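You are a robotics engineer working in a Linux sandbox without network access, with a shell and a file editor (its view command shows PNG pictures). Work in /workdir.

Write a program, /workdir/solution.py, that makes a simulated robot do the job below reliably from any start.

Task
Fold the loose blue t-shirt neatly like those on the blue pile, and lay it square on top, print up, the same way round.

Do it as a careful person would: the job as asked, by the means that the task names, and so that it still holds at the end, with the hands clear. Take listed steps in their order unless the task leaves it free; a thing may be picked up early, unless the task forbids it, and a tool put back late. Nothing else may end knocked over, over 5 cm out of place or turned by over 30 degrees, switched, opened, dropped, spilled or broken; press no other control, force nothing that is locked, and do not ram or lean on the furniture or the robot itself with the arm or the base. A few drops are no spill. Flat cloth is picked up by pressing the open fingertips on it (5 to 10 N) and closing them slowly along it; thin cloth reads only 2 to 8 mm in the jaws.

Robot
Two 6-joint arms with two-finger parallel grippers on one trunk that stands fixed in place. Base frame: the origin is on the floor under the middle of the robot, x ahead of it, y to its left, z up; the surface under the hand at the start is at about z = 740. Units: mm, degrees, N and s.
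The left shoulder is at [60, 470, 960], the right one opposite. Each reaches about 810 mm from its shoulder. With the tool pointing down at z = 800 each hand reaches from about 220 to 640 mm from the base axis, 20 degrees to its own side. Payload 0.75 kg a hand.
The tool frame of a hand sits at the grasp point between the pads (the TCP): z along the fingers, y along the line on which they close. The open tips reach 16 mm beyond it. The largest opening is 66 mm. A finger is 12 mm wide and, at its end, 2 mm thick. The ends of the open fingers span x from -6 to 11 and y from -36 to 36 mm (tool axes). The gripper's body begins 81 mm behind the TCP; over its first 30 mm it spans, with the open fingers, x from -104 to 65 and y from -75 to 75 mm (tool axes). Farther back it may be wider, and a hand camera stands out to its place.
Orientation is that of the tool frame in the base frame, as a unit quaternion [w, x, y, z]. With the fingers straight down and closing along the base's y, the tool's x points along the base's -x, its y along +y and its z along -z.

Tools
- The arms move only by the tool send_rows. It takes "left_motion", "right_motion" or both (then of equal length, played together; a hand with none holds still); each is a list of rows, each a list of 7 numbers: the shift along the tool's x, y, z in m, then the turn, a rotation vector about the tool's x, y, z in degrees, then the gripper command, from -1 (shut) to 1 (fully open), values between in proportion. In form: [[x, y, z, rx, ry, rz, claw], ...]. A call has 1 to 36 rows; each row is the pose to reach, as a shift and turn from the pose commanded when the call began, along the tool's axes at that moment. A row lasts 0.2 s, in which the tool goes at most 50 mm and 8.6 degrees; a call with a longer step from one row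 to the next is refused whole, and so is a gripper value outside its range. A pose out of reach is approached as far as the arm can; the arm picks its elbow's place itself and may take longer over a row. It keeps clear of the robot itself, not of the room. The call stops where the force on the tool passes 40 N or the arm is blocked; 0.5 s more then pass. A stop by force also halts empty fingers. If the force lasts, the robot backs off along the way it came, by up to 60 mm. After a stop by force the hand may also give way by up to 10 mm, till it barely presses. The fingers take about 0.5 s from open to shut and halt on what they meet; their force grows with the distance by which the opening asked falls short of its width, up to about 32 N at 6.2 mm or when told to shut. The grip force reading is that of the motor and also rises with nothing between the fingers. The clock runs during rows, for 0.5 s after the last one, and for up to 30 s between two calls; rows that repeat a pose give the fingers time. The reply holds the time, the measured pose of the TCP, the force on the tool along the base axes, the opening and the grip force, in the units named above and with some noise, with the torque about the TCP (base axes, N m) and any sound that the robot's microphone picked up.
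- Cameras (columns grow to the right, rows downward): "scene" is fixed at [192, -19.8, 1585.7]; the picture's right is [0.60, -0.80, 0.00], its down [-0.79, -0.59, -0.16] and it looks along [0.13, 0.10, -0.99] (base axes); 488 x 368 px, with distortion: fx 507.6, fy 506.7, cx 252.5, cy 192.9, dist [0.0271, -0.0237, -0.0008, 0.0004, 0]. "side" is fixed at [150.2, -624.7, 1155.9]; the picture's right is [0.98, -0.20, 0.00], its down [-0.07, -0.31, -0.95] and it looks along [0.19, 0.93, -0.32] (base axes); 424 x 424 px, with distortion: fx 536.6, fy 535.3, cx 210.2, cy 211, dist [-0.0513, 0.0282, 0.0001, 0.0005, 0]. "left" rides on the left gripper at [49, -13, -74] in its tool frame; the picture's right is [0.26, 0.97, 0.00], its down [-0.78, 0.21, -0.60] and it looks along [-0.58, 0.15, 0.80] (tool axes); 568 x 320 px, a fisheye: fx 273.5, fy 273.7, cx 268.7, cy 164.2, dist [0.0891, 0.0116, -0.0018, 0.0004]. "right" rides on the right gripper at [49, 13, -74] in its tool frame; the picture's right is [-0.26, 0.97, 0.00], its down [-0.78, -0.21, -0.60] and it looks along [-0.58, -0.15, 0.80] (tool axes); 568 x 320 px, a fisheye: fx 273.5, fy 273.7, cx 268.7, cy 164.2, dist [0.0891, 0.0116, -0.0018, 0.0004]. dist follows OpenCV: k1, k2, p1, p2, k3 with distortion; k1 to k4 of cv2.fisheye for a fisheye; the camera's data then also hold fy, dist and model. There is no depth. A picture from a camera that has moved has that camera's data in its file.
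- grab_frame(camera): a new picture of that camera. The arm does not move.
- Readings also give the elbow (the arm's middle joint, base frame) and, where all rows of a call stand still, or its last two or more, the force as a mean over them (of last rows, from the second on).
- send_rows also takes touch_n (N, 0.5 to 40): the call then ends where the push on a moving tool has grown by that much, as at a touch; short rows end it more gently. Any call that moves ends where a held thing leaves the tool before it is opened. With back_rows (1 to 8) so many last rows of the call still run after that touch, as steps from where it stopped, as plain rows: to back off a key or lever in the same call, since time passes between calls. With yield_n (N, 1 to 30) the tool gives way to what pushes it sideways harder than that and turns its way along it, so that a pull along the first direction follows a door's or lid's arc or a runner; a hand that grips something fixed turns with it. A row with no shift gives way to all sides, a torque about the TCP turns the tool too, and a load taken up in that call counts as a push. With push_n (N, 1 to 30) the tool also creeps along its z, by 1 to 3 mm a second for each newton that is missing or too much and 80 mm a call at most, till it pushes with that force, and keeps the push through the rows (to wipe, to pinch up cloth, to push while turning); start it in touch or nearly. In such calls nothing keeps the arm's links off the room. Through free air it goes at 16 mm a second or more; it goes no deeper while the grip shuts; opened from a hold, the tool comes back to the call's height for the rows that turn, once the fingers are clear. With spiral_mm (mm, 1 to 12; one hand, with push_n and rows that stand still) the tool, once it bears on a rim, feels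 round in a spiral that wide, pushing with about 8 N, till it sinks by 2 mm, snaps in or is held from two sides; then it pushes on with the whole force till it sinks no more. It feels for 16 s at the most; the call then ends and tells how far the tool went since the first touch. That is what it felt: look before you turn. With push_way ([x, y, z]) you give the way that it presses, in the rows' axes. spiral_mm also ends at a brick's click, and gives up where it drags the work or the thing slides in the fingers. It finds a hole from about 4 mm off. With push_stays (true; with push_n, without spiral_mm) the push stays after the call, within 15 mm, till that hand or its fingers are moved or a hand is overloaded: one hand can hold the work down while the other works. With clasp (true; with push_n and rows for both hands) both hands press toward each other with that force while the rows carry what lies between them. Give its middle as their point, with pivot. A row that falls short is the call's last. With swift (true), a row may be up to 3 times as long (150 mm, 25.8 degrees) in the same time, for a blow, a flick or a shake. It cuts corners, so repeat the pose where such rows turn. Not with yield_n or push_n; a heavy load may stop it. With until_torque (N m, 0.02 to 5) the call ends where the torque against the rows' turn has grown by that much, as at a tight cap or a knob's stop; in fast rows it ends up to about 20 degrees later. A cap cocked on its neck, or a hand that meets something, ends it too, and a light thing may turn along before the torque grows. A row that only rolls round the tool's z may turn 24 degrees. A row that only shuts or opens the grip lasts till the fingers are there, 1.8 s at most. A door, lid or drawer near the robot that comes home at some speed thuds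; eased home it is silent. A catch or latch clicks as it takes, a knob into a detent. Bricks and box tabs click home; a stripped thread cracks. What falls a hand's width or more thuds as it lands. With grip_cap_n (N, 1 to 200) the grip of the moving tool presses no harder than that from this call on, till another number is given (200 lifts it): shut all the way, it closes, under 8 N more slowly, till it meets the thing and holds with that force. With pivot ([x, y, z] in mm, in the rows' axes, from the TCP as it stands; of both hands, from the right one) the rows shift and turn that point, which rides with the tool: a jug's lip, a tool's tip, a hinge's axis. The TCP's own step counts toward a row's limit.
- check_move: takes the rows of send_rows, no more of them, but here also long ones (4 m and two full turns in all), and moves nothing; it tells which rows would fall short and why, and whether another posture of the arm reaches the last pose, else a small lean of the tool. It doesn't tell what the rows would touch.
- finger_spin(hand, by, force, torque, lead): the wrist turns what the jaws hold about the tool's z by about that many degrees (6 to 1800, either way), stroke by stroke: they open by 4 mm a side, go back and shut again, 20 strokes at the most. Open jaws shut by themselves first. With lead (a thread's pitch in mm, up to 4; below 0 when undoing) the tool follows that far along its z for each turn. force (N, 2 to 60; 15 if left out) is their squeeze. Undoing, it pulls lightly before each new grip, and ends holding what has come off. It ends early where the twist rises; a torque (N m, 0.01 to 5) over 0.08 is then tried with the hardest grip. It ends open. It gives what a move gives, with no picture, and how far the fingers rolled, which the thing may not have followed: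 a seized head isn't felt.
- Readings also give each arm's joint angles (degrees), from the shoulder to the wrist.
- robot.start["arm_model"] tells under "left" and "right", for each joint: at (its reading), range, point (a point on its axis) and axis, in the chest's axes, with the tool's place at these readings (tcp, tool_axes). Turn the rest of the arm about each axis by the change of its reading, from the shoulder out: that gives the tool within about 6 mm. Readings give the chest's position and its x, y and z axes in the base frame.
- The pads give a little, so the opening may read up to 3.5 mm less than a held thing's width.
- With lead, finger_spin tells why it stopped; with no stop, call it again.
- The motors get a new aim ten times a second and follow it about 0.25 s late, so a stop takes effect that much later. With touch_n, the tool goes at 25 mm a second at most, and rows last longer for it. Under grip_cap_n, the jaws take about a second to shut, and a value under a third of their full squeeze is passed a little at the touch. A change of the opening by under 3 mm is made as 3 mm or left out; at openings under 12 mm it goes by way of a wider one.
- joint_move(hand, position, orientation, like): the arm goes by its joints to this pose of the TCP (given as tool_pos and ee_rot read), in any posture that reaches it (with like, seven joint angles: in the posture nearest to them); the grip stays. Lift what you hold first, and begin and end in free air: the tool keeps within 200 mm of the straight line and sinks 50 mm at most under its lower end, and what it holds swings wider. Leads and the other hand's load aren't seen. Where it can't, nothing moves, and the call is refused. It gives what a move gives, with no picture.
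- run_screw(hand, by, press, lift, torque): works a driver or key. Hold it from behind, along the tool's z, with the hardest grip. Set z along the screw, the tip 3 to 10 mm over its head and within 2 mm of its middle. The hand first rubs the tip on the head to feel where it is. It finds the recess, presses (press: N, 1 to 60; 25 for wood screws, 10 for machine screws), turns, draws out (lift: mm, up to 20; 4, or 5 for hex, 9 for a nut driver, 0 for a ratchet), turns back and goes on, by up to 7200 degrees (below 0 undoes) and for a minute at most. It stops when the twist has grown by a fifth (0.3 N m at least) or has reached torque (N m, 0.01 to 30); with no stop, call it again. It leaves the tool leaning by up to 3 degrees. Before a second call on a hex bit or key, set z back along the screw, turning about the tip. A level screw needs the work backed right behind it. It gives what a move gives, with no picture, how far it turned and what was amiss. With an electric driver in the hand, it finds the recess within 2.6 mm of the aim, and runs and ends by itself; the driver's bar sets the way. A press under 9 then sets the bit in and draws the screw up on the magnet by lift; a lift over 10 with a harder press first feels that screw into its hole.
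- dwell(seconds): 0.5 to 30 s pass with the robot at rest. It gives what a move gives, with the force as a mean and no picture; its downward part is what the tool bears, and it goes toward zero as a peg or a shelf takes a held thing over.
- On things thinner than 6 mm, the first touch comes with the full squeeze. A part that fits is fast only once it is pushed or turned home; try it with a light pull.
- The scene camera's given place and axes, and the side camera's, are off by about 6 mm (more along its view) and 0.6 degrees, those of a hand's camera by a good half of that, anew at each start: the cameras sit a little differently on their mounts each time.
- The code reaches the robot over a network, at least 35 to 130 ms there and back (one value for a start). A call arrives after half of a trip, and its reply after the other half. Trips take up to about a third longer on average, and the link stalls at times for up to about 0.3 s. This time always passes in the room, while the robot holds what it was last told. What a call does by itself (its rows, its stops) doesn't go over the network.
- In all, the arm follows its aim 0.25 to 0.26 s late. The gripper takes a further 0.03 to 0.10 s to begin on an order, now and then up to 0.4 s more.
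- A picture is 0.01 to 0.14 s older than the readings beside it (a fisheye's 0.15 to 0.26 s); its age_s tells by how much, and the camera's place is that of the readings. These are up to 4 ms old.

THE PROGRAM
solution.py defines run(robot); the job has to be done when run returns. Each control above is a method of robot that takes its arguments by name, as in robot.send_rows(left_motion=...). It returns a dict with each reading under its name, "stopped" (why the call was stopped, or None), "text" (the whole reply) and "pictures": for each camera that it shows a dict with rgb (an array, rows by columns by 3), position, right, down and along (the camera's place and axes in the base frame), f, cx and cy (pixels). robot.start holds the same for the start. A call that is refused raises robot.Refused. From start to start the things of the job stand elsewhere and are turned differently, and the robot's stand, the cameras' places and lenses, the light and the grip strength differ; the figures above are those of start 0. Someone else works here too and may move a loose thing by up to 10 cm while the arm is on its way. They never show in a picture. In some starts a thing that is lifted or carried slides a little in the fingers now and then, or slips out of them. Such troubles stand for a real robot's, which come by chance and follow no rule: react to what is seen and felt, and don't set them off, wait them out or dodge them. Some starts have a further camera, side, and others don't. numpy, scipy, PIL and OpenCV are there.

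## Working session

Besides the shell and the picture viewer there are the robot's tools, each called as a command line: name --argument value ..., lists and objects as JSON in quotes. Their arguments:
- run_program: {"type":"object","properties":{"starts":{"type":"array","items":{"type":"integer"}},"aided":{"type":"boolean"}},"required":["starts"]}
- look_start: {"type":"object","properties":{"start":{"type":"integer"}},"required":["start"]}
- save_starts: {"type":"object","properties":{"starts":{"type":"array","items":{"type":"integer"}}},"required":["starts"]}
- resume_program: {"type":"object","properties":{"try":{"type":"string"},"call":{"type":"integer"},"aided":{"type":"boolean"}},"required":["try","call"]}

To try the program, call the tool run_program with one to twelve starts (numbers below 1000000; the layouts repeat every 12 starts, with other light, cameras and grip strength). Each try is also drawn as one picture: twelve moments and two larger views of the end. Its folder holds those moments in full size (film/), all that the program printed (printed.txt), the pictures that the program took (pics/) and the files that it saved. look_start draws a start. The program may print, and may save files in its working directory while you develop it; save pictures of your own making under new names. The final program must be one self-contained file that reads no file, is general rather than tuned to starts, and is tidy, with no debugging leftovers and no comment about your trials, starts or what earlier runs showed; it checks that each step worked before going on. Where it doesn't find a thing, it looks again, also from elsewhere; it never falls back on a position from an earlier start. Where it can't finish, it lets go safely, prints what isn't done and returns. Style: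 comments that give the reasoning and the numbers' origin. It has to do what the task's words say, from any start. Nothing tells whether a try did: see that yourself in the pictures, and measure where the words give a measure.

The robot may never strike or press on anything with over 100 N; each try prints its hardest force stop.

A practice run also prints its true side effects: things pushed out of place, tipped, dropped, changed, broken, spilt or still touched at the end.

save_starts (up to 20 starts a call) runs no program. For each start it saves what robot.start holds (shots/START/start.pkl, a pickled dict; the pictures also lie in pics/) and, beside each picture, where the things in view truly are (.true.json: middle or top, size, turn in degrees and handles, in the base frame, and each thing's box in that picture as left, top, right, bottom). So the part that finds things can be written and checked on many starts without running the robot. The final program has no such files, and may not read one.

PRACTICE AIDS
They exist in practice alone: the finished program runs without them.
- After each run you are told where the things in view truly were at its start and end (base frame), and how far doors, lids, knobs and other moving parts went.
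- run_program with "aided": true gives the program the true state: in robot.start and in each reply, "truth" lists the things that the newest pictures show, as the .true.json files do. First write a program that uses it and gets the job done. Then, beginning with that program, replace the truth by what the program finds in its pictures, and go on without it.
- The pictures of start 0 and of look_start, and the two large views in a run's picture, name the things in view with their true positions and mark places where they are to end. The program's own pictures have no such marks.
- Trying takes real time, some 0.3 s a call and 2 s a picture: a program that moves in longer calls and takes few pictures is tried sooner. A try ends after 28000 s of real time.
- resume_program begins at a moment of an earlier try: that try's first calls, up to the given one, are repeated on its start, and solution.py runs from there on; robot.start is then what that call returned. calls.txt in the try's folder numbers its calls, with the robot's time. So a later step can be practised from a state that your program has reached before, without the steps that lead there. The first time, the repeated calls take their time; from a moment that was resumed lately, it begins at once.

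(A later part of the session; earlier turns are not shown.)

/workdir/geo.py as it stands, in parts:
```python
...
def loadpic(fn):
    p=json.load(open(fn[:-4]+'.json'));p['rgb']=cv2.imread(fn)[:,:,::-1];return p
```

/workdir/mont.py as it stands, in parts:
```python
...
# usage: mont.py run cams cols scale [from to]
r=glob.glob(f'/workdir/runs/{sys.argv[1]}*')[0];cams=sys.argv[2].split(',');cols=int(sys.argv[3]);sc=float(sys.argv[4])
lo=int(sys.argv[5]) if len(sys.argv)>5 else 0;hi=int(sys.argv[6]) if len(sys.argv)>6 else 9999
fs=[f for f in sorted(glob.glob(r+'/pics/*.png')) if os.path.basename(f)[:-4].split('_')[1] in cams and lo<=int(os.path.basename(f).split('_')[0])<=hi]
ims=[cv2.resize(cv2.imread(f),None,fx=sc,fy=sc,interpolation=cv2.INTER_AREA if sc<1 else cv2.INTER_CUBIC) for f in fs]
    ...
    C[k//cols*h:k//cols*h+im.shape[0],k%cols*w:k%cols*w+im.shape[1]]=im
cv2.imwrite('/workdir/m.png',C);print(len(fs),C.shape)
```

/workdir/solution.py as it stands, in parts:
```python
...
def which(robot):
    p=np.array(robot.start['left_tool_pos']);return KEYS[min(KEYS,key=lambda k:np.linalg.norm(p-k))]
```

run_program --starts '[7,3,4,8,11,19]' --aided true

```text
start 7: the program ran to its end; ended at 41 s after 34 calls; force stops 0; side effects: none; picture: runs/008_start7/film.png
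truly, at the start (base frame, mm): blue t-shirt middle [430.0, 40.0, 742.0], its own corners (two of the hem, then the upper outer ends) [[189.0, -111.0, 742.0], [210.0, 221.0, 742.0], [561.0, 285.0, 743.0], [528.0, -219.0, 743.0]], the middle of its top edge [633.0, 28.0, 742.0], 100% lying open; folded blue t-shirt middle [377.0, 409.0, 792.0], turned -80.0 degrees; folded blue t-shirt middle [389.0, 415.0, 771.0], turned -79.0 degrees; folded blue t-shirt middle [382.0, 419.0, 750.0], turned -82.0 degrees
truly, at the end (base frame, mm): blue t-shirt middle [420.0, 51.0, 745.0], its own corners (two of the hem, then the upper outer ends) [[192.0, 21.0, 755.0], [218.0, 178.0, 742.0], [574.0, 261.0, 741.0], [460.0, -191.0, 742.0]], the middle of its top edge [616.0, 13.0, 742.0], 87% lying open; folded blue t-shirt middle [377.0, 409.0, 792.0], turned -80.0 degrees; folded blue t-shirt middle [389.0, 415.0, 771.0], turned -79.0 degrees; folded blue t-shirt middle [382.0, 419.0, 750.0], turned -82.0 degrees
w23.7 0.1
STOP None ["left hand out of reach, approached as far as the arm can: row 1 (row 1: the arm would meet the robot's body; short by 7.0 mm and 0.0 degrees)"]
down t 10.1  | l [214. -95. 760.] e[0. 0. 0.] F[-0.  1.  6.] w23.7 0.0 | r [ 563. -121.  760.] e[ 0.  0. -0.] F[-6. -3. 12.] w23.7 0.1
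shut t 12.2  | l [214. -95. 760.] e[ 2. -1. -0.] F[ 1. -0.  4.] w1.9 33.2 | r [ 563. -121.  760.] e[-0.  3. -1.] F[ 5.  5. 12.] w0.0 25.6
mid t 14.7  | l [214. -32. 818.] e[ -1.   3. -16.] F[  6. -14.  -5.] w1.9 32.9 | r [563. -58. 823.] e[ -3.  -5. -31.] F[19. 16. -4.] w0.0 25.9
end t 17.0  | l [218.  32. 774.] e[-1. -1.  1.] F[ 0. -2.  3.] w1.9 32.5 | r [564.   9. 772.] e[  0.  -4. -11.] F[-6. -6.  5.] w0.0 26.3
{'name': 'blue t-shirt', 'centre': [419.0, 46.0, 744.0], 'corners': [[189.0, -32.0, 742.0], [623.0, -54.0, 742.0], [562.0, 274.0, 743.0], [215.0, 226.0, 742.0]], 'top_z': 770.0, 'own_corners': [[191.0, 15.0, 755.0], [215.0, 226.0, 742.0], [571.0, 266.0, 742.0], [460.0, -191.0, 742.0]], 'lies_open': 0.9, 'neck': [618.0, 3.0, 742.0]}
H 39 (np.float64(45.0), np.int64(100), np.int64(40)) S (np.float64(2.0), np.int64(-30), np.int64(2))
near t 28.3  | r [249. 196. 762.] e[3. 4. 5.] F[ -4. -12.  17.] w24.1 0.4 | l [582. 189. 764.] e[ 0. -0. -3.] F[ 2. -1.  2.] w24.1 0.1
down t 29.0  | r [249. 196. 762.] e[3. 4. 5.] F[ -6. -13.  16.] w24.1 0.1 | l [582. 189. 757.] e[ 1. -1.  1.] F[ 4. -1.  7.] w24.1 0.0
down t 29.8  | r [249. 196. 762.] e[3. 4. 5.] F[ -4. -12.  16.] w24.1 0.5 | l [582. 189. 752.] e[ 2. -1.  6.] F[-8.  5. 12.] w24.1 0.0
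shut t 31.8  | r [249. 196. 762.] e[2. 6. 5.] F[ 2.  5. 13.] w0.0 25.9 | l [582. 189. 752.] e[ 3. -2.  6.] F[12. -6. 13.] w1.5 33.2
STOP stopped in row 4 (left hand): the held thing left the tool; the commanded pose is now the measured one []
mid t 33.5 stopped in row 4 (left hand): the held thing left the tool; the commanded pose is now the measured one | l [573. 180. 778.] e[0. 0. 0.] F[12. -8. -1.] w0.0 25.8 | r [250. 177. 768.] e[0. 0. 0.] F[-0. -1.  0.] w0.0 25.7
end t 36.1  | l [569.  53. 774.] e[4. 2. 8.] F[-7.  6.  4.] w0.0 26.2 | r [241.  68. 772.] e[-1.  9. 21.] F[ 2.  4. 11.] w0.0 25.3
{'name': 'blue t-shirt', 'centre': [420.0, 51.0, 745.0], 'corners': [[448.0, -195.0, 743.0], [620.0, -44.0, 742.0], [566.0, 271.0, 742.0], [218.0, 178.0, 742.0]], 'top_z': 770.0, 'own_corners': [[192.0, 21.0, 755.0], [218.0, 178.0, 742.0], [574.0, 261.0, 741.0], [460.0, -191.0, 742.0]], 'lies_open': 0.87, 'neck': [616.0, 13.0, 742.0]}

start 3: the program ran to its end; ended at 49 s after 32 calls; force stops 0; side effects: none; picture: runs/008_start3/film.png
truly, at the start (base frame, mm): blue t-shirt middle [438.0, 28.0, 742.0], its own corners (two of the hem, then the upper outer ends) [[197.0, -123.0, 742.0], [218.0, 209.0, 742.0], [569.0, 273.0, 743.0], [537.0, -231.0, 743.0]], the middle of its top edge [641.0, 16.0, 742.0], 100% lying open; folded blue t-shirt middle [375.0, 505.0, 792.0], turned -114.0 degrees
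truly, at the end (base frame, mm): blue t-shirt middle [442.0, 25.0, 751.0], its own corners (two of the hem, then the upper outer ends) [[231.0, -60.0, 746.0], [227.0, 67.0, 760.0], [514.0, -17.0, 769.0], [534.0, 67.0, 749.0]], the middle of its top edge [638.0, 15.0, 742.0], 46% lying open; folded blue t-shirt middle [375.0, 505.0, 792.0], turned -114.0 degrees; folded blue t-shirt middle [382.0, 501.0, 771.0], turned -113.0 degrees; folded blue t-shirt middle [378.0, 510.0, 750.0], turned -116.0 degrees
8.] e[ 5. -4. 13.] F[-0.  2. 10.] w24.1 0.0 | r [ 524. -208.  757.] e[0. 2. 6.] F[3. 1. 4.] w23.8 0.1
down t 6.5  | l [ 217. -108.  755.] e[ 5. -4. 15.] F[-3. 10. 12.] w24.1 0.1 | r [ 524. -208.  750.] e[1. 3. 8.] F[1. 1. 7.] w23.8 0.1
down t 7.3  | l [ 217. -108.  755.] e[ 5. -5. 15.] F[-3. 11. 12.] w24.1 0.1 | r [ 524. -208.  745.] e[ 2.  4. 13.] F[-12.  -6.  16.] w23.6 0.1
shut t 13.8  | l [ 217. -108.  755.] e[ 5. -5. 15.] F[ 3. -5. 13.] w0.0 19.6 | r [ 524. -208.  745.] e[ 5.  4. 12.] F[-4. -3. 13.] w3.4 4.2
mid t 16.4  | l [221. -44. 815.] e[ 1.  1. -7.] F[  6. -14.  -5.] w0.0 20.1 | r [531. -67. 875.] e[-0. -1. -3.] F[7. 6. 1.] w1.4 26.6
end t 18.8  | l [225.  20. 774.] e[-0. -2.  7.] F[ 1. -3.  2.] w0.0 19.9 | r [534.  70. 771.] e[ 1.  1. -0.] F[-12. -15.   6.] w1.4 27.1
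{'name': 'blue t-shirt', 'centre': [448.0, 54.0, 746.0], 'corners': [[240.0, -86.0, 752.0], [652.0, -51.0, 742.0], [576.0, 261.0, 742.0], [222.0, 194.0, 742.0]], 'top_z': 775.0, 'own_corners': [[233.0, -61.0, 746.0], [222.0, 194.0, 742.0], [576.0, 261.0, 742.0], [540.0, 61.0, 747.0]], 'lies_open': 0.75, 'neck': [640.0, 4.0, 742.0]}
H 27 (np.float64(47.5), np.int64(105), np.int64(40)) S (np.float64(0.0), np.int64(-30), np.int64(0))
near t 30.0  | r [246. 185. 762.] e[-1. -3.  4.] F[-2. -7.  4.] w24.5 0.1 | l [553. 253. 764.] e[ 0. -4.  7.] F[ 2. -0.  3.] w23.9 0.0
down t 30.8  | r [246. 185. 755.] e[-1. -1.  5.] F[ -6. -15.   8.] w24.5 0.0 | l [553. 253. 757.] e[ 0. -4.  7.] F[ 2. -1.  3.] w23.9 0.1
down t 31.6  | r [246. 185. 750.] e[1. 2. 9.] F[ -6. -15.  10.] w24.5 0.0 | l [553. 253. 750.] e[-0. -3.  9.] F[-8.  5.  7.] w23.9 0.1
down t 32.3  | r [246. 185. 747.] e[ 1.  3. 12.] F[ -6. -15.  11.] w24.5 0.0 | l [553. 253. 744.] e[ 1. -4. 14.] F[-10.   5.  13.] w23.9 0.0
shut t 38.7  | r [246. 185. 747.] e[ 3.  4. 12.] F[1. 1. 7.] w4.0 4.9 | l [553. 253. 744.] e[ 3. -7. 14.] F[-6.  2. 12.] w1.1 26.8
mid t 41.1  | l [543. 110. 875.] e[-2. -2.  2.] F[-5.  3.  1.] w1.1 27.2 | r [242. 121. 813.] e[ -2.   0. -14.] F[ 6. 14. -6.] w3.8 4.2
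end t 43.3  | l [529. -28. 773.] e[ 2. -2. 10.] F[-0.  2.  4.] w1.1 27.1 | r [238.  57. 772.] e[1. 5. 6.] F[2. 4. 3.] w3.8 4.2
{'name': 'blue t-shirt', 'centre': [442.0, 25.0, 751.0], 'corners': [[238.0, -86.0, 751.0], [650.0, -40.0, 742.0], [640.0, 96.0, 747.0], [218.0, 97.0, 746.0]], 'top_z': 798.0, 'own_corners': [[231.0, -60.0, 746.0], [227.0, 67.0, 760.0], [514.0, -17.0, 769.0], [534.0, 67.0, 749.0]], 'lies_open': 0.46, 'neck': [638.0, 15.0, 742.0]}

start 4: the program ran to its end; ended at 45 s after 33 calls; force stops 0; side effects: none; picture: runs/008_start4/film.png
truly, at the start (base frame, mm): blue t-shirt middle [451.0, 41.0, 742.0], its own corners (two of the hem, then the upper outer ends) [[212.0, -115.0, 742.0], [228.0, 218.0, 742.0], [578.0, 287.0, 743.0], [554.0, -217.0, 743.0]], the middle of its top edge [654.0, 31.0, 742.0], 100% lying open; folded blue t-shirt middle [339.0, 468.0, 792.0], turned -106.0 degrees; folded blue t-shirt middle [347.0, 460.0, 771.0], turned -105.0 degrees; folded blue t-shirt middle [342.0, 469.0, 750.0], turned -108.0 degrees
truly, at the end (base frame, mm): blue t-shirt middle [438.0, 39.0, 744.0], its own corners (two of the hem, then the upper outer ends) [[208.0, -107.0, 742.0], [222.0, 78.0, 752.0], [514.0, 274.0, 742.0], [556.0, -198.0, 742.0]], the middle of its top edge [641.0, 50.0, 742.0], 90% lying open; folded blue t-shirt middle [339.0, 468.0, 792.0], turned -106.0 degrees; folded blue t-shirt middle [347.0, 460.0, 771.0], turned -105.0 degrees; folded blue t-shirt middle [342.0, 469.0, 750.0], turned -108.0 degrees
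  5. 11.] w24.3 0.1 | r [ 562. -159.  750.] e[2. 4. 7.] F[-3. -1.  6.] w24.0 0.0
down t 7.3  | l [232. -99. 764.] e[ 3. -1. 10.] F[-2.  5. 11.] w24.3 0.0 | r [ 562. -159.  744.] e[ 3.  5. 14.] F[-15.  -9.  12.] w24.3 0.0
down t 8.1  | l [232. -99. 761.] e[ 3. -2. 13.] F[-2.  8. 14.] w24.3 0.1 | r [ 562. -159.  744.] e[ 3.  5. 14.] F[-4. -2. 12.] w24.0 0.1
shut t 10.1  | l [232. -99. 761.] e[ 3. -2. 13.] F[-2.  8. 15.] w0.0 15.9 | r [ 562. -159.  744.] e[ 5.  4. 13.] F[-3. -2. 11.] w0.0 17.1
mid t 12.5  | l [235. -35. 818.] e[  1.   3. -10.] F[  6. -14.  -5.] w0.0 16.2 | r [563. -56. 852.] e[ -3.  -2. -16.] F[11.  9. -2.] w0.0 17.1
end t 15.0  | l [238.  29. 774.] e[ 2. -2.  5.] F[ 1. -3.  4.] w0.0 16.5 | r [564.  46. 770.] e[ 3. -1.  5.] F[-2. -2.  5.] w0.0 17.3
{'name': 'blue t-shirt', 'centre': [451.0, 41.0, 742.0], 'corners': [[557.0, -210.0, 741.0], [578.0, 287.0, 742.0], [228.0, 218.0, 742.0], [212.0, -115.0, 742.0]], 'top_z': 748.0, 'own_corners': [[212.0, -115.0, 742.0], [228.0, 218.0, 742.0], [578.0, 287.0, 742.0], [557.0, -210.0, 741.0]], 'lies_open': 1.0, 'neck': [654.0, 31.0, 742.0]}
H 21 (np.float64(45.0), np.int64(100), np.int64(40)) S (np.float64(0.0), np.int64(-30), np.int64(0))
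near t 25.9  | r [250. 194. 762.] e[1. 0. 0.] F[ -6. -13.   6.] w24.0 0.0 | l [581. 229. 764.] e[ 2. -1.  4.] F[ 1. -1.  3.] w24.0 0.0
down t 26.6  | r [250. 194. 755.] e[2. 2. 6.] F[ -7. -16.   9.] w24.0 0.1 | l [581. 229. 757.] e[ 1. -1.  4.] F[ 0. -0.  3.] w24.0 0.0
down t 27.4  | r [250. 194. 751.] e[ 2.  3. 10.] F[ -6. -14.   9.] w24.0 0.1 | l [581. 229. 750.] e[ 2. -2.  9.] F[-9.  3. 10.] w24.0 0.1
down t 28.2  | r [250. 194. 748.] e[ 3.  5. 13.] F[ -6. -16.  12.] w23.8 0.0 | l [581. 229. 747.] e[ 3. -2. 12.] F[-6.  2. 12.] w24.0 0.1
shut t 34.8  | r [250. 194. 748.] e[ 7.  6. 13.] F[-2. -5.  8.] w2.7 4.6 | l [581. 229. 747.] e[ 3. -5. 11.] F[-9.  3. 12.] w0.0 17.1
mid t 37.0  | l [573. 124. 853.] e[ -4.   0. -16.] F[ 8. -5. -3.] w0.0 17.2 | r [247. 130. 816.] e[ -0.  -1. -16.] F[ 8. 15. -6.] w1.9 3.3
end t 39.2  | l [565.  20. 773.] e[-0.  1.  1.] F[-11.  10.   4.] w0.0 17.5 | r [244.  66. 772.] e[2. 4. 7.] F[1. 2. 4.] w1.9 3.7
{'name': 'blue t-shirt', 'centre': [438.0, 39.0, 744.0], 'corners': [[546.0, -206.0, 744.0], [654.0, 106.0, 742.0], [220.0, 144.0, 751.0], [208.0, -107.0, 742.0]], 'top_z': 767.0, 'own_corners': [[208.0, -107.0, 742.0], [222.0, 78.0, 752.0], [514.0, 274.0, 742.0], [556.0, -198.0, 742.0]], 'lies_open': 0.9, 'neck': [641.0, 50.0, 742.0]}

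start 8: the program ran to its end; ended at 44 s after 38 calls; force stops 0; side effects: none; picture: runs/008_start8/film.png
truly, at the start (base frame, mm): blue t-shirt middle [428.0, -39.0, 742.0], its own corners (two of the hem, then the upper outer ends) [[205.0, -217.0, 742.0], [188.0, 115.0, 742.0], [530.0, 219.0, 743.0], [556.0, -285.0, 743.0]], the middle of its top edge [631.0, -28.0, 742.0], 100% lying open; folded blue t-shirt middle [408.0, 385.0, 792.0], turned -69.0 degrees; folded blue t-shirt middle [419.0, 384.0, 771.0], turned -67.0 degrees; folded blue t-shirt middle [412.0, 388.0, 750.0], turned -70.0 degrees
truly, at the end (base frame, mm): blue t-shirt middle [433.0, -36.0, 748.0], its own corners (two of the hem, then the upper outer ends) [[218.0, -118.0, 746.0], [206.0, 21.0, 746.0], [517.0, -68.0, 757.0], [542.0, 34.0, 763.0]], the middle of its top edge [632.0, -19.0, 742.0], 49% lying open; folded blue t-shirt middle [408.0, 385.0, 792.0], turned -69.0 degrees; folded blue t-shirt middle [419.0, 384.0, 771.0], turned -67.0 degrees; folded blue t-shirt middle [412.0, 388.0, 750.0], turned -70.0 degrees
 [ 251. -188.  772.] e[0. 0. 0.] F[-3.  8.  4.] w31.9 0.0 | r [ 536. -264.  757.] e[0. 0. 0.] F[-5. -2.  5.] w31.9 0.1
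STOP None ["left hand out of reach, approached as far as the arm can: row 1 (row 1: the arm would meet the robot's body; short by 7.0 mm and 0.0 degrees)"]
down t 29.6  | l [ 251. -188.  772.] e[0. 0. 0.] F[-4.  8.  4.] w31.9 0.2 | r [ 536. -264.  756.] e[0. 0. 0.] F[-12.  -7.  15.] w31.9 0.1
STOP None ["left hand out of reach, approached as far as the arm can: row 1 (row 1: the arm would meet the robot's body; short by 6.0 mm and 0.0 degrees)"]
down t 30.4  | l [ 251. -188.  772.] e[0. 0. 0.] F[-1.  3.  4.] w31.9 0.0 | r [ 536. -264.  756.] e[0. 0. 0.] F[-12.  -7.  16.] w31.9 0.0
STOP None ["left hand out of reach, approached as far as the arm can: row 1 (row 1: the arm would meet the robot's body; short by 6.0 mm and 0.0 degrees)"]
down t 31.2  | l [ 251. -188.  772.] e[0. 0. 0.] F[-1.  3.  4.] w31.9 0.2 | r [ 536. -264.  756.] e[0. 0. 0.] F[-12.  -5.  15.] w31.9 0.1
STOP None ["left hand out of reach, approached as far as the arm can: row 1 (row 1: the arm would meet the robot's body; short by 7.0 mm and 0.0 degrees)"]
down t 32.0  | l [ 251. -188.  772.] e[0. 0. 0.] F[-4. 10.  4.] w31.9 0.0 | r [ 536. -264.  756.] e[0. 0. 0.] F[-12.  -6.  15.] w31.9 0.0
STOP None ["left hand out of reach, approached as far as the arm can: row 1 (row 1: the arm would meet the robot's body; short by 7.0 mm and 0.0 degrees)"]
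down t 32.8  | l [ 251. -188.  772.] e[0. 0. 0.] F[-3.  8.  3.] w31.9 0.1 | r [ 536. -264.  756.] e[0. 0. 0.] F[-12.  -5.  16.] w31.9 0.1
shut t 34.8  | l [ 251. -188.  772.] e[ 1.  0. -2.] F[-5. 13.  4.] w0.0 18.3 | r [ 536. -264.  756.] e[2. 6. 0.] F[ 2.  2. 13.] w2.2 22.3
mid t 37.0  | l [ 249. -129.  804.] e[ -5.   2. -17.] F[  5. -14.  -6.] w0.0 18.1 | r [ 532. -121.  853.] e[-4.  0. -9.] F[-15. -11.  -0.] w2.2 21.3
STOP None ["left hand out of reach, approached as far as the arm can: row 7 (row 7: the arm would meet the robot's body; short by 5.0 mm and 0.0 degrees)"]
end t 39.0  | l [242. -70. 774.] e[0. 0. 0.] F[  5. -11.  -3.] w0.0 18.0 | r [520.  12. 778.] e[0. 0. 0.] F[-8. -9.  4.] w2.2 21.1
{'name': 'blue t-shirt', 'centre': [433.0, -36.0, 748.0], 'corners': [[210.0, -130.0, 749.0], [632.0, -108.0, 748.0], [628.0, 52.0, 747.0], [199.0, 35.0, 754.0]], 'top_z': 767.0, 'own_corners': [[218.0, -118.0, 746.0], [206.0, 21.0, 746.0], [517.0, -68.0, 757.0], [542.0, 34.0, 763.0]], 'lies_open': 0.49, 'neck': [632.0, -19.0, 742.0]}

start 11: the program ran to its end; ended at 48 s after 38 calls; force stops 0; side effects: none; picture: runs/008_start11/film.png
truly, at the start (base frame, mm): blue t-shirt middle [437.0, 20.0, 742.0], its own corners (two of the hem, then the upper outer ends) [[199.0, -137.0, 742.0], [213.0, 196.0, 742.0], [563.0, 267.0, 743.0], [541.0, -237.0, 743.0]], the middle of its top edge [640.0, 11.0, 742.0], 100% lying open; folded blue t-shirt middle [344.0, 496.0, 792.0], turned -64.0 degrees; folded blue t-shirt middle [354.0, 495.0, 771.0], turned -63.0 degrees; folded blue t-shirt middle [346.0, 497.0, 750.0], turned -66.0 degrees
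truly, at the end (base frame, mm): blue t-shirt middle [449.0, 19.0, 742.0], its own corners (two of the hem, then the upper outer ends) [[211.0, -134.0, 742.0], [225.0, 194.0, 742.0], [580.0, 252.0, 743.0], [557.0, -230.0, 742.0]], the middle of its top edge [649.0, 12.0, 742.0], 100% lying open; folded blue t-shirt middle [344.0, 496.0, 792.0], turned -64.0 degrees; folded blue t-shirt middle [354.0, 495.0, 771.0], turned -63.0 degrees; folded blue t-shirt middle [346.0, 497.0, 750.0], turned -66.0 degrees
0.0 degrees)"]
down t 32.7  | r [237. 171. 770.] e[0. 0. 0.] F[-1. -4.  4.] w18.0 0.1 | l [584. 169. 758.] e[0. 0. 0.] F[-9.  5.  9.] w18.0 0.0
STOP None ["right hand out of reach, approached as far as the arm can: row 1 (row 1: the arm would meet the robot's body; short by 7.0 mm and 0.0 degrees)"]
down t 33.5  | r [237. 171. 770.] e[0. 0. 0.] F[-2. -4.  3.] w18.0 0.0 | l [586. 168. 758.] e[0. 0. 0.] F[-14.   7.  13.] w18.0 0.0
STOP None ["right hand out of reach, approached as far as the arm can: row 1 (row 1: the arm would meet the robot's body; short by 7.0 mm and 0.0 degrees)"]
down t 34.3  | r [237. 171. 770.] e[0. 0. 0.] F[-0. -3.  4.] w18.0 0.0 | l [586. 168. 758.] e[ 0. -0.  0.] F[-14.   8.  11.] w18.0 0.2
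STOP None ["right hand out of reach, approached as far as the arm can: row 1 (row 1: the arm would meet the robot's body; short by 7.0 mm and 0.0 degrees)"]
down t 35.1  | r [237. 171. 770.] e[0. 0. 0.] F[-2. -2.  3.] w18.0 0.0 | l [586. 168. 758.] e[ 0. -0.  0.] F[-13.   8.  12.] w18.0 0.4
STOP None ["right hand out of reach, approached as far as the arm can: row 1 (row 1: the arm would meet the robot's body; short by 7.0 mm and 0.0 degrees)"]
down t 35.8  | r [237. 171. 770.] e[0. 0. 0.] F[-2. -4.  3.] w18.0 0.0 | l [586. 168. 758.] e[ 0. -0.  0.] F[-12.   8.  11.] w18.0 0.0
STOP None ["right hand out of reach, approached as far as the arm can: row 1 (row 1: the arm would meet the robot's body; short by 7.0 mm and 0.0 degrees)"]
down t 36.6  | r [237. 171. 769.] e[0. 0. 0.] F[-1. -4.  3.] w18.0 0.0 | l [586. 168. 758.] e[ 0. -0.  0.] F[-11.   7.  13.] w18.0 0.0
shut t 38.2  | r [237. 171. 769.] e[-0. -0. -3.] F[2. 5. 2.] w0.0 23.7 | l [586. 168. 758.] e[ 0. -1.  0.] F[-5.  3. 11.] w0.0 23.6
mid t 40.5  | l [580. 103. 809.] e[ -7.   3. -29.] F[10. -8. -3.] w0.0 22.9 | r [232. 110. 804.] e[ -4.  -2. -18.] F[ 7. 15. -6.] w0.0 23.8
STOP None ["right hand out of reach, approached as far as the arm can: row 8 (row 8: the arm would meet the robot's body; short by 8.0 mm and 0.0 degrees)"]
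end t 42.6  | l [572.  39. 761.] e[0. 0. 0.] F[-13.  12.   6.] w0.0 24.0 | r [228.  46. 769.] e[0. 0. 0.] F[ 5.  9. -5.] w0.0 23.3
{'name': 'blue t-shirt', 'centre': [449.0, 19.0, 742.0], 'corners': [[557.0, -230.0, 742.0], [580.0, 252.0, 743.0], [225.0, 194.0, 742.0], [211.0, -134.0, 742.0]], 'top_z': 749.0, 'own_corners': [[211.0, -134.0, 742.0], [225.0, 194.0, 742.0], [580.0, 252.0, 743.0], [557.0, -230.0, 742.0]], 'lies_open': 1.0, 'neck': [649.0, 12.0, 742.0]}

start 19: the program ran to its end; ended at 42 s after 34 calls; force stops 0; side effects: none; picture: runs/008_start19/film.png
truly, at the start (base frame, mm): blue t-shirt middle [430.0, 41.0, 742.0], its own corners (two of the hem, then the upper outer ends) [[189.0, -111.0, 742.0], [209.0, 221.0, 742.0], [561.0, 285.0, 743.0], [529.0, -218.0, 743.0]], the middle of its top edge [632.0, 28.0, 742.0], 100% lying open; folded blue t-shirt middle [377.0, 410.0, 792.0], turned -80.0 degrees; folded blue t-shirt middle [389.0, 415.0, 771.0], turned -79.0 degrees; folded blue t-shirt middle [382.0, 419.0, 750.0], turned -82.0 degrees
truly, at the end (base frame, mm): blue t-shirt middle [421.0, 52.0, 744.0], its own corners (two of the hem, then the upper outer ends) [[192.0, 30.0, 751.0], [216.0, 216.0, 742.0], [565.0, 271.0, 742.0], [457.0, -185.0, 742.0]], the middle of its top edge [621.0, 11.0, 742.0], 90% lying open; folded blue t-shirt middle [377.0, 410.0, 792.0], turned -80.0 degrees; folded blue t-shirt middle [389.0, 415.0, 771.0], turned -79.0 degrees; folded blue t-shirt middle [382.0, 419.0, 750.0], turned -82.0 degrees
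1. -172.  760.] e[ 0.  0. -0.] F[-2. -2. 15.] w17.7 0.0
STOP None ["left hand out of reach, approached as far as the arm can: row 1 (row 1: the arm would meet the robot's body; short by 6.0 mm and 0.0 degrees)"]
down t 10.7  | l [211. -97. 760.] e[0. 0. 0.] F[-4. 13.  6.] w18.0 0.1 | r [ 501. -172.  760.] e[ 0.  0. -0.] F[-2. -2. 16.] w17.7 0.1
shut t 13.2  | l [211. -97. 760.] e[ 1. -1. -0.] F[-6. 14.  5.] w1.7 33.1 | r [ 501. -172.  760.] e[ 0.  1. -0.] F[-8. -4. 12.] w0.0 26.1
mid t 15.7  | l [214. -33. 815.] e[ -1.   3. -16.] F[  6. -14.  -5.] w1.7 33.1 | r [503. -53. 862.] e[ -5.  -3. -15.] F[7. 7. 2.] w0.0 25.3
end t 18.2  | l [218.  31. 774.] e[-0. -1. -1.] F[ 2. -3.  2.] w1.7 33.0 | r [506.  68. 772.] e[ -1.  -5. -10.] F[-7. -7.  5.] w0.0 26.0
{'name': 'blue t-shirt', 'centre': [423.0, 48.0, 744.0], 'corners': [[187.0, -30.0, 743.0], [631.0, -48.0, 742.0], [556.0, 276.0, 742.0], [220.0, 229.0, 742.0]], 'top_z': 768.0, 'own_corners': [[195.0, 24.0, 751.0], [220.0, 229.0, 742.0], [565.0, 267.0, 742.0], [457.0, -185.0, 742.0]], 'lies_open': 0.9, 'neck': [624.0, 7.0, 742.0]}
H 39 (np.float64(45.0), np.int64(100), np.int64(40)) S (np.float64(0.0), np.int64(-30), np.int64(0))
near t 29.6  | r [249. 196. 762.] e[3. 0. 5.] F[ -4. -13.  14.] w18.0 0.4 | l [524. 249. 764.] e[-2. -1. -2.] F[ 2. -1.  4.] w17.7 0.0
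down t 30.4  | r [249. 196. 762.] e[3. 1. 5.] F[ -4. -13.  14.] w18.0 0.0 | l [524. 249. 757.] e[-1. -1.  1.] F[-1.  0.  7.] w17.7 0.0
down t 31.2  | r [249. 196. 762.] e[3. 1. 5.] F[ -5. -12.  13.] w18.0 0.7 | l [524. 249. 752.] e[-0. -1.  5.] F[-10.   4.  17.] w17.7 0.0
shut t 32.4  | r [249. 196. 762.] e[3. 2. 5.] F[ -5. -10.  12.] w0.0 24.5 | l [524. 249. 752.] e[ 2. -2.  6.] F[ 0.  1. 14.] w0.0 25.6
mid t 34.6  | l [516. 123. 862.] e[-4. -0. -7.] F[-14.  11.  -1.] w0.0 25.5 | r [245. 132. 813.] e[ -0.  -8. -27.] F[ 7. 15. -7.] w0.0 25.1
STOP None ["right hand out of reach, approached as far as the arm can: row 7 (row 7: the arm would meet the robot's body; short by 8.0 mm and 0.0 degrees)"]
end t 36.7  | l [505.   1. 789.] e[0. 0. 0.] F[ 2. -3.  3.] w0.0 25.9 | r [247.  68. 774.] e[0. 0. 0.] F[ 8. 12. -2.] w0.0 24.5
{'name': 'blue t-shirt', 'centre': [421.0, 52.0, 744.0], 'corners': [[182.0, -19.0, 743.0], [628.0, -45.0, 742.0], [565.0, 271.0, 742.0], [216.0, 216.0, 742.0]], 'top_z': 768.0, 'own_corners': [[192.0, 30.0, 751.0], [216.0, 216.0, 742.0], [565.0, 271.0, 742.0], [457.0, -185.0, 742.0]], 'lies_open': 0.9, 'neck': [621.0, 11.0, 742.0]}
```

```bash
cd /workdir; cat > tv.py <<'E'
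# usage: tv.py run_prefix which(last n scene pics) : rectified scene views
import sys,glob,os;from geo import *
n=int(sys.argv[2]);sc=float(sys.argv[3]) if len(sys.argv)>3 else 1.5;cols=int(sys.argv[4]) if len(sys.argv)>4 else 4
xr=(170,720);yr=(-330,330) if len(sys.argv)<=5 else eval(sys.argv[5])
ims=[]
for r in sorted(glob.glob(f'/workdir/runs/{sys.argv[1]}*')):
    for f in sorted(glob.glob(r+'/pics/*scene.png'))[-n:]:
        im=top(loadpic(f),745,xr,yr,sc);cv2.putText(im,os.path.basename(r)+' '+os.path.basename(f)[:3],(3,14),0,0.45,(0,255,255),1);ims.append(im)
while len(ims)%cols:ims.append(ims[0]*0)
cv2.imwrite('/workdir/m.png',np.vstack([np.hstack(ims[i:i+cols]) for i in range(0,len(ims),cols)]))
E
python3 tv.py 008 2
```

```text
(no output)
```

View /workdir/m.png

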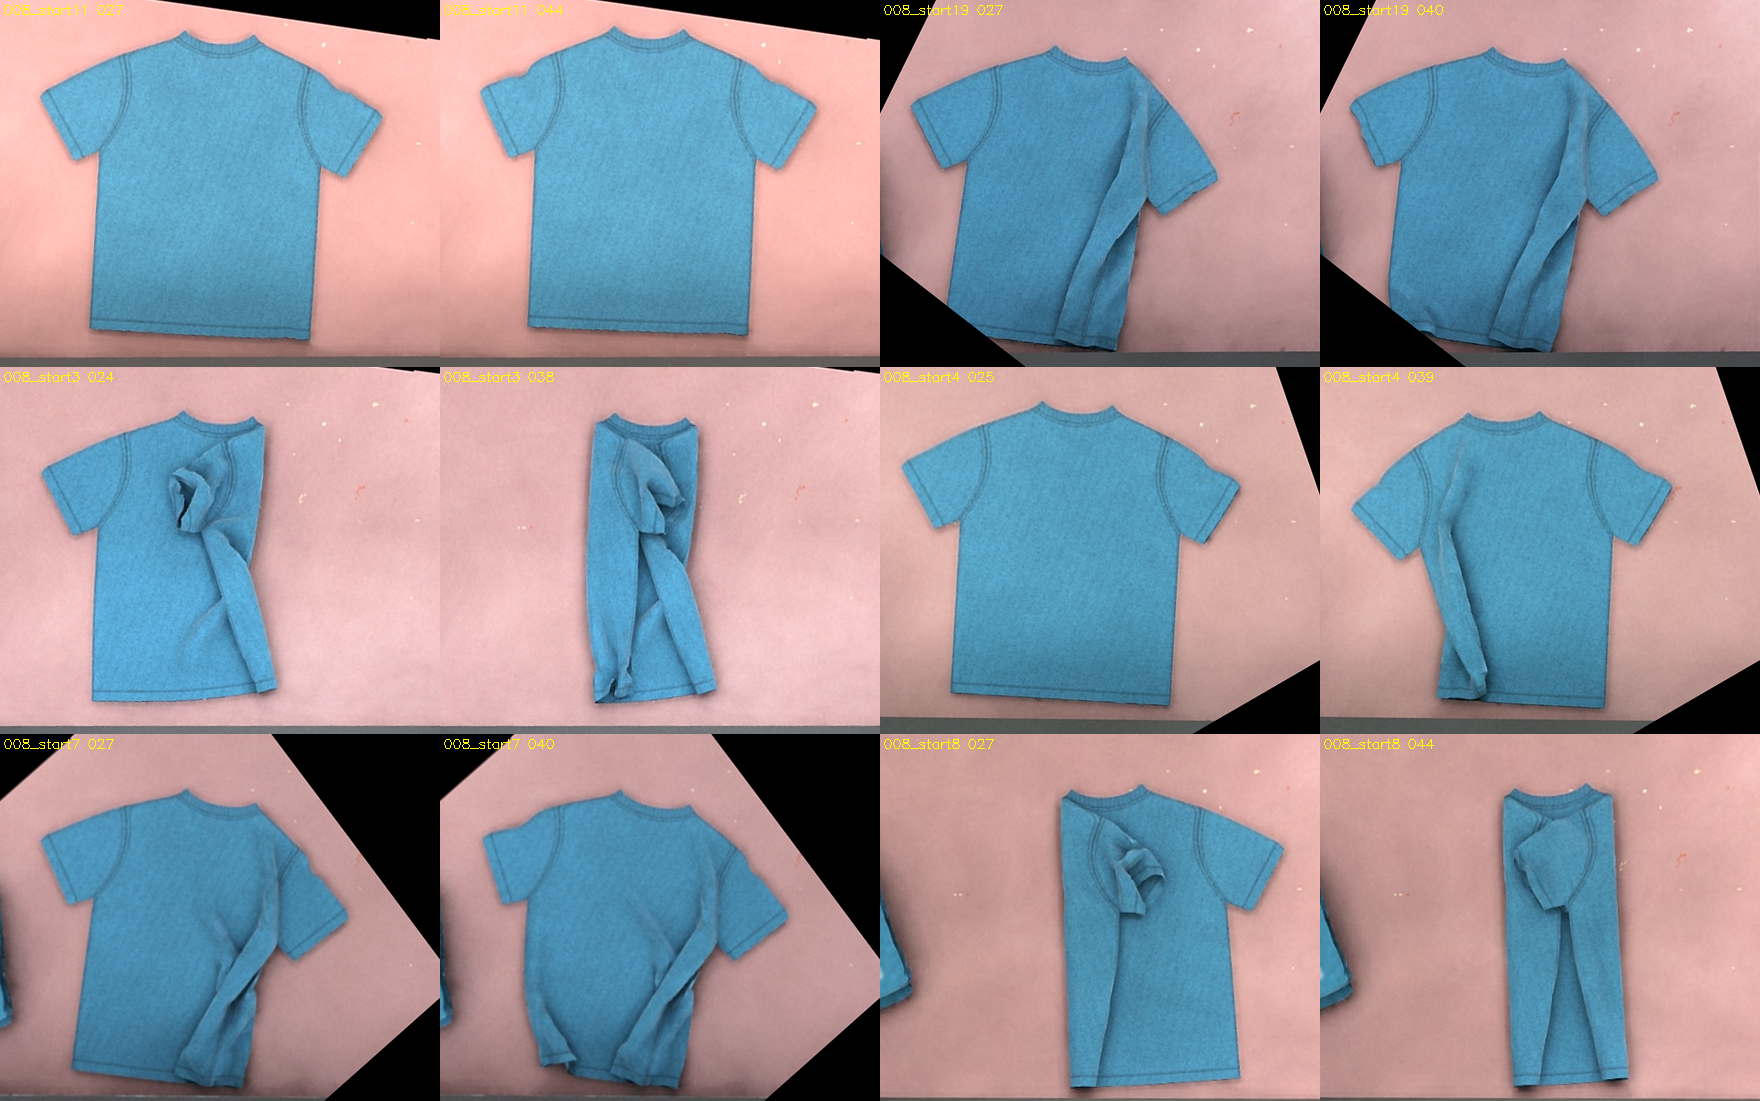

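```bash
cd /workdir; grep -v STOP runs/008_start8/printed.txt | head -14 | cut -c1-200; cat > mm.py <<'E'
# usage: mm.py cols scale run:cams:lo:hi ...
import sys,glob,cv2,numpy as np,os
cols=int(sys.argv[1]);sc=float(sys.argv[2]);fs=[]
for a in sys.argv[3:]:
    r,cams,lo,hi=(a.split(':')+['0','9999'])[:4] if a.count(':')<3 else a.split(':')
    for d in sorted(glob.glob(f'/workdir/runs/{r}')):
        fs+=[f for f in sorted(glob.glob(d+'/pics/*.png')) if os.path.basename(f)[:-4].split('_')[1] in cams.split(',') and int(lo)<=int(os.path.basename(f).split('_')[0])<=int(hi)]
w,h=int(568*sc),int(330*sc)
C=np.zeros((h*((len(fs)+cols-1)//cols),w*cols,3),np.uint8)
for k,f in enumerate(fs):
    im=cv2.imread(f);s=min(w/im.shape[1],h/im.shape[0]);im=cv2.resize(im,(int(im.shape[1]*s),int(im.shape[0]*s)),interpolation=cv2.INTER_AREA if s<1 else cv2.INTER_CUBIC)
    cv2.putText(im,f.split('/')[-3].split('start')[-1]+':'+os.path.basename(f)[:-4],(3,14),0,0.45,(0,255,255),1)
    C[k//cols*h:k//cols*h+im.shape[0],k%cols*w:k%cols*w+im.shape[1]]=im
cv2.imwrite('/workdir/m.png',C);print(len(fs),C.shape)
E
python3 mm.py 4 0.75 008_start8:left,right:1:30 008_start3:left,right:1:30 008_start4:left,right:1:13
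```

```text
H 18 (np.float64(45.0), np.int64(140), np.int64(20)) S (np.float64(0.0), np.int64(-30), np.int64(0))
near t 5.4  | r [209.  99. 764.] e[3. 3. 4.] F[ 0. -1.  3.] w31.9 0.1 | l [516. 197. 764.] e[ 3. -2.  4.] F[ 2. -2.  3.] w31.9 0.2
down t 6.2  | r [209.  99. 757.] e[3. 3. 5.] F[1. 2. 3.] w31.9 0.1 | l [516. 197. 757.] e[ 3. -2.  5.] F[ 1. -2.  4.] w31.9 0.1
down t 6.9  | r [212. 102. 761.] e[0. 0. 0.] F[1. 2. 3.] w31.9 0.0 | l [518. 195. 758.] e[0. 0. 0.] F[-1.  0.  7.] w31.9 0.1
down t 7.7  | r [212. 102. 761.] e[0. 0. 0.] F[0. 2. 3.] w31.9 0.0 | l [519. 195. 758.] e[0. 0. 0.] F[-8.  6. 14.] w31.9 0.1
down t 8.5  | r [212. 102. 761.] e[0. 0. 0.] F[1. 1. 3.] w31.9 0.0 | l [519. 195. 758.] e[ 0. -0.  0.] F[-4.  2. 14.] w31.9 0.1
down t 9.3  | r [212. 102. 761.] e[0. 0. 0.] F[1. 1. 4.] w31.9 0.0 | l [519. 195. 758.] e[ 0. -0.  0.] F[-4.  3. 14.] w31.9 0.1
down t 10.0  | r [212. 102. 760.] e[0. 0. 0.] F[-1. -3.  4.] w31.9 0.0 | l [519. 195. 758.] e[ 1. -1.  0.] F[-5.  2. 14.] w31.9 0.0
shut t 12.2  | r [212. 102. 760.] e[-0. -0. -2.] F[ -4. -10.   3.] w0.0 18.0 | l [519. 195. 758.] e[ 2.  1. -1.] F[-8.  7. 12.] w1.9 22.6
mid t 14.5  | l [521.  55. 853.] e[ -4.  -2. -13.] F[ 6. -5.  2.] w1.9 22.1 | r [213.  36. 805.] e[ -4.  -3. -12.] F[ 6. 14. -5.] w0.0 18.4
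end t 16.9  | l [523. -81. 771.] e[  0.   2. -10.] F[-8.  9.  7.] w1.9 21.8 | r [216. -28. 774.] e[-2.  0. -1.] F[2. 4. 1.] w0.0 17.7
{'name': 'blue t-shirt', 'centre': [432.0, -65.0, 745.0], 'corners': [[213.0, -212.0, 742.0], [564.0, -268.0, 741.0], [625.0, 56.0, 747.0], [197.0, 40.0, 754.0]], 'top_z': 771.0, 'own_corners': [[213.
H 48 (np.float64(36.0), np.int64(-90), np.int64(36)) S (np.float64(0.0), np.int64(30), np.int64(0))
near t 28.0  | l [ 251. -188.  772.] e[0. 0. 0.] F[-2.  9.  4.] w31.9 0.1 | r [ 537. -264.  766.] e[0. 0. 0.] F[2. 0. 3.] w31.9 0.1
20 (1235, 1704, 3)
```

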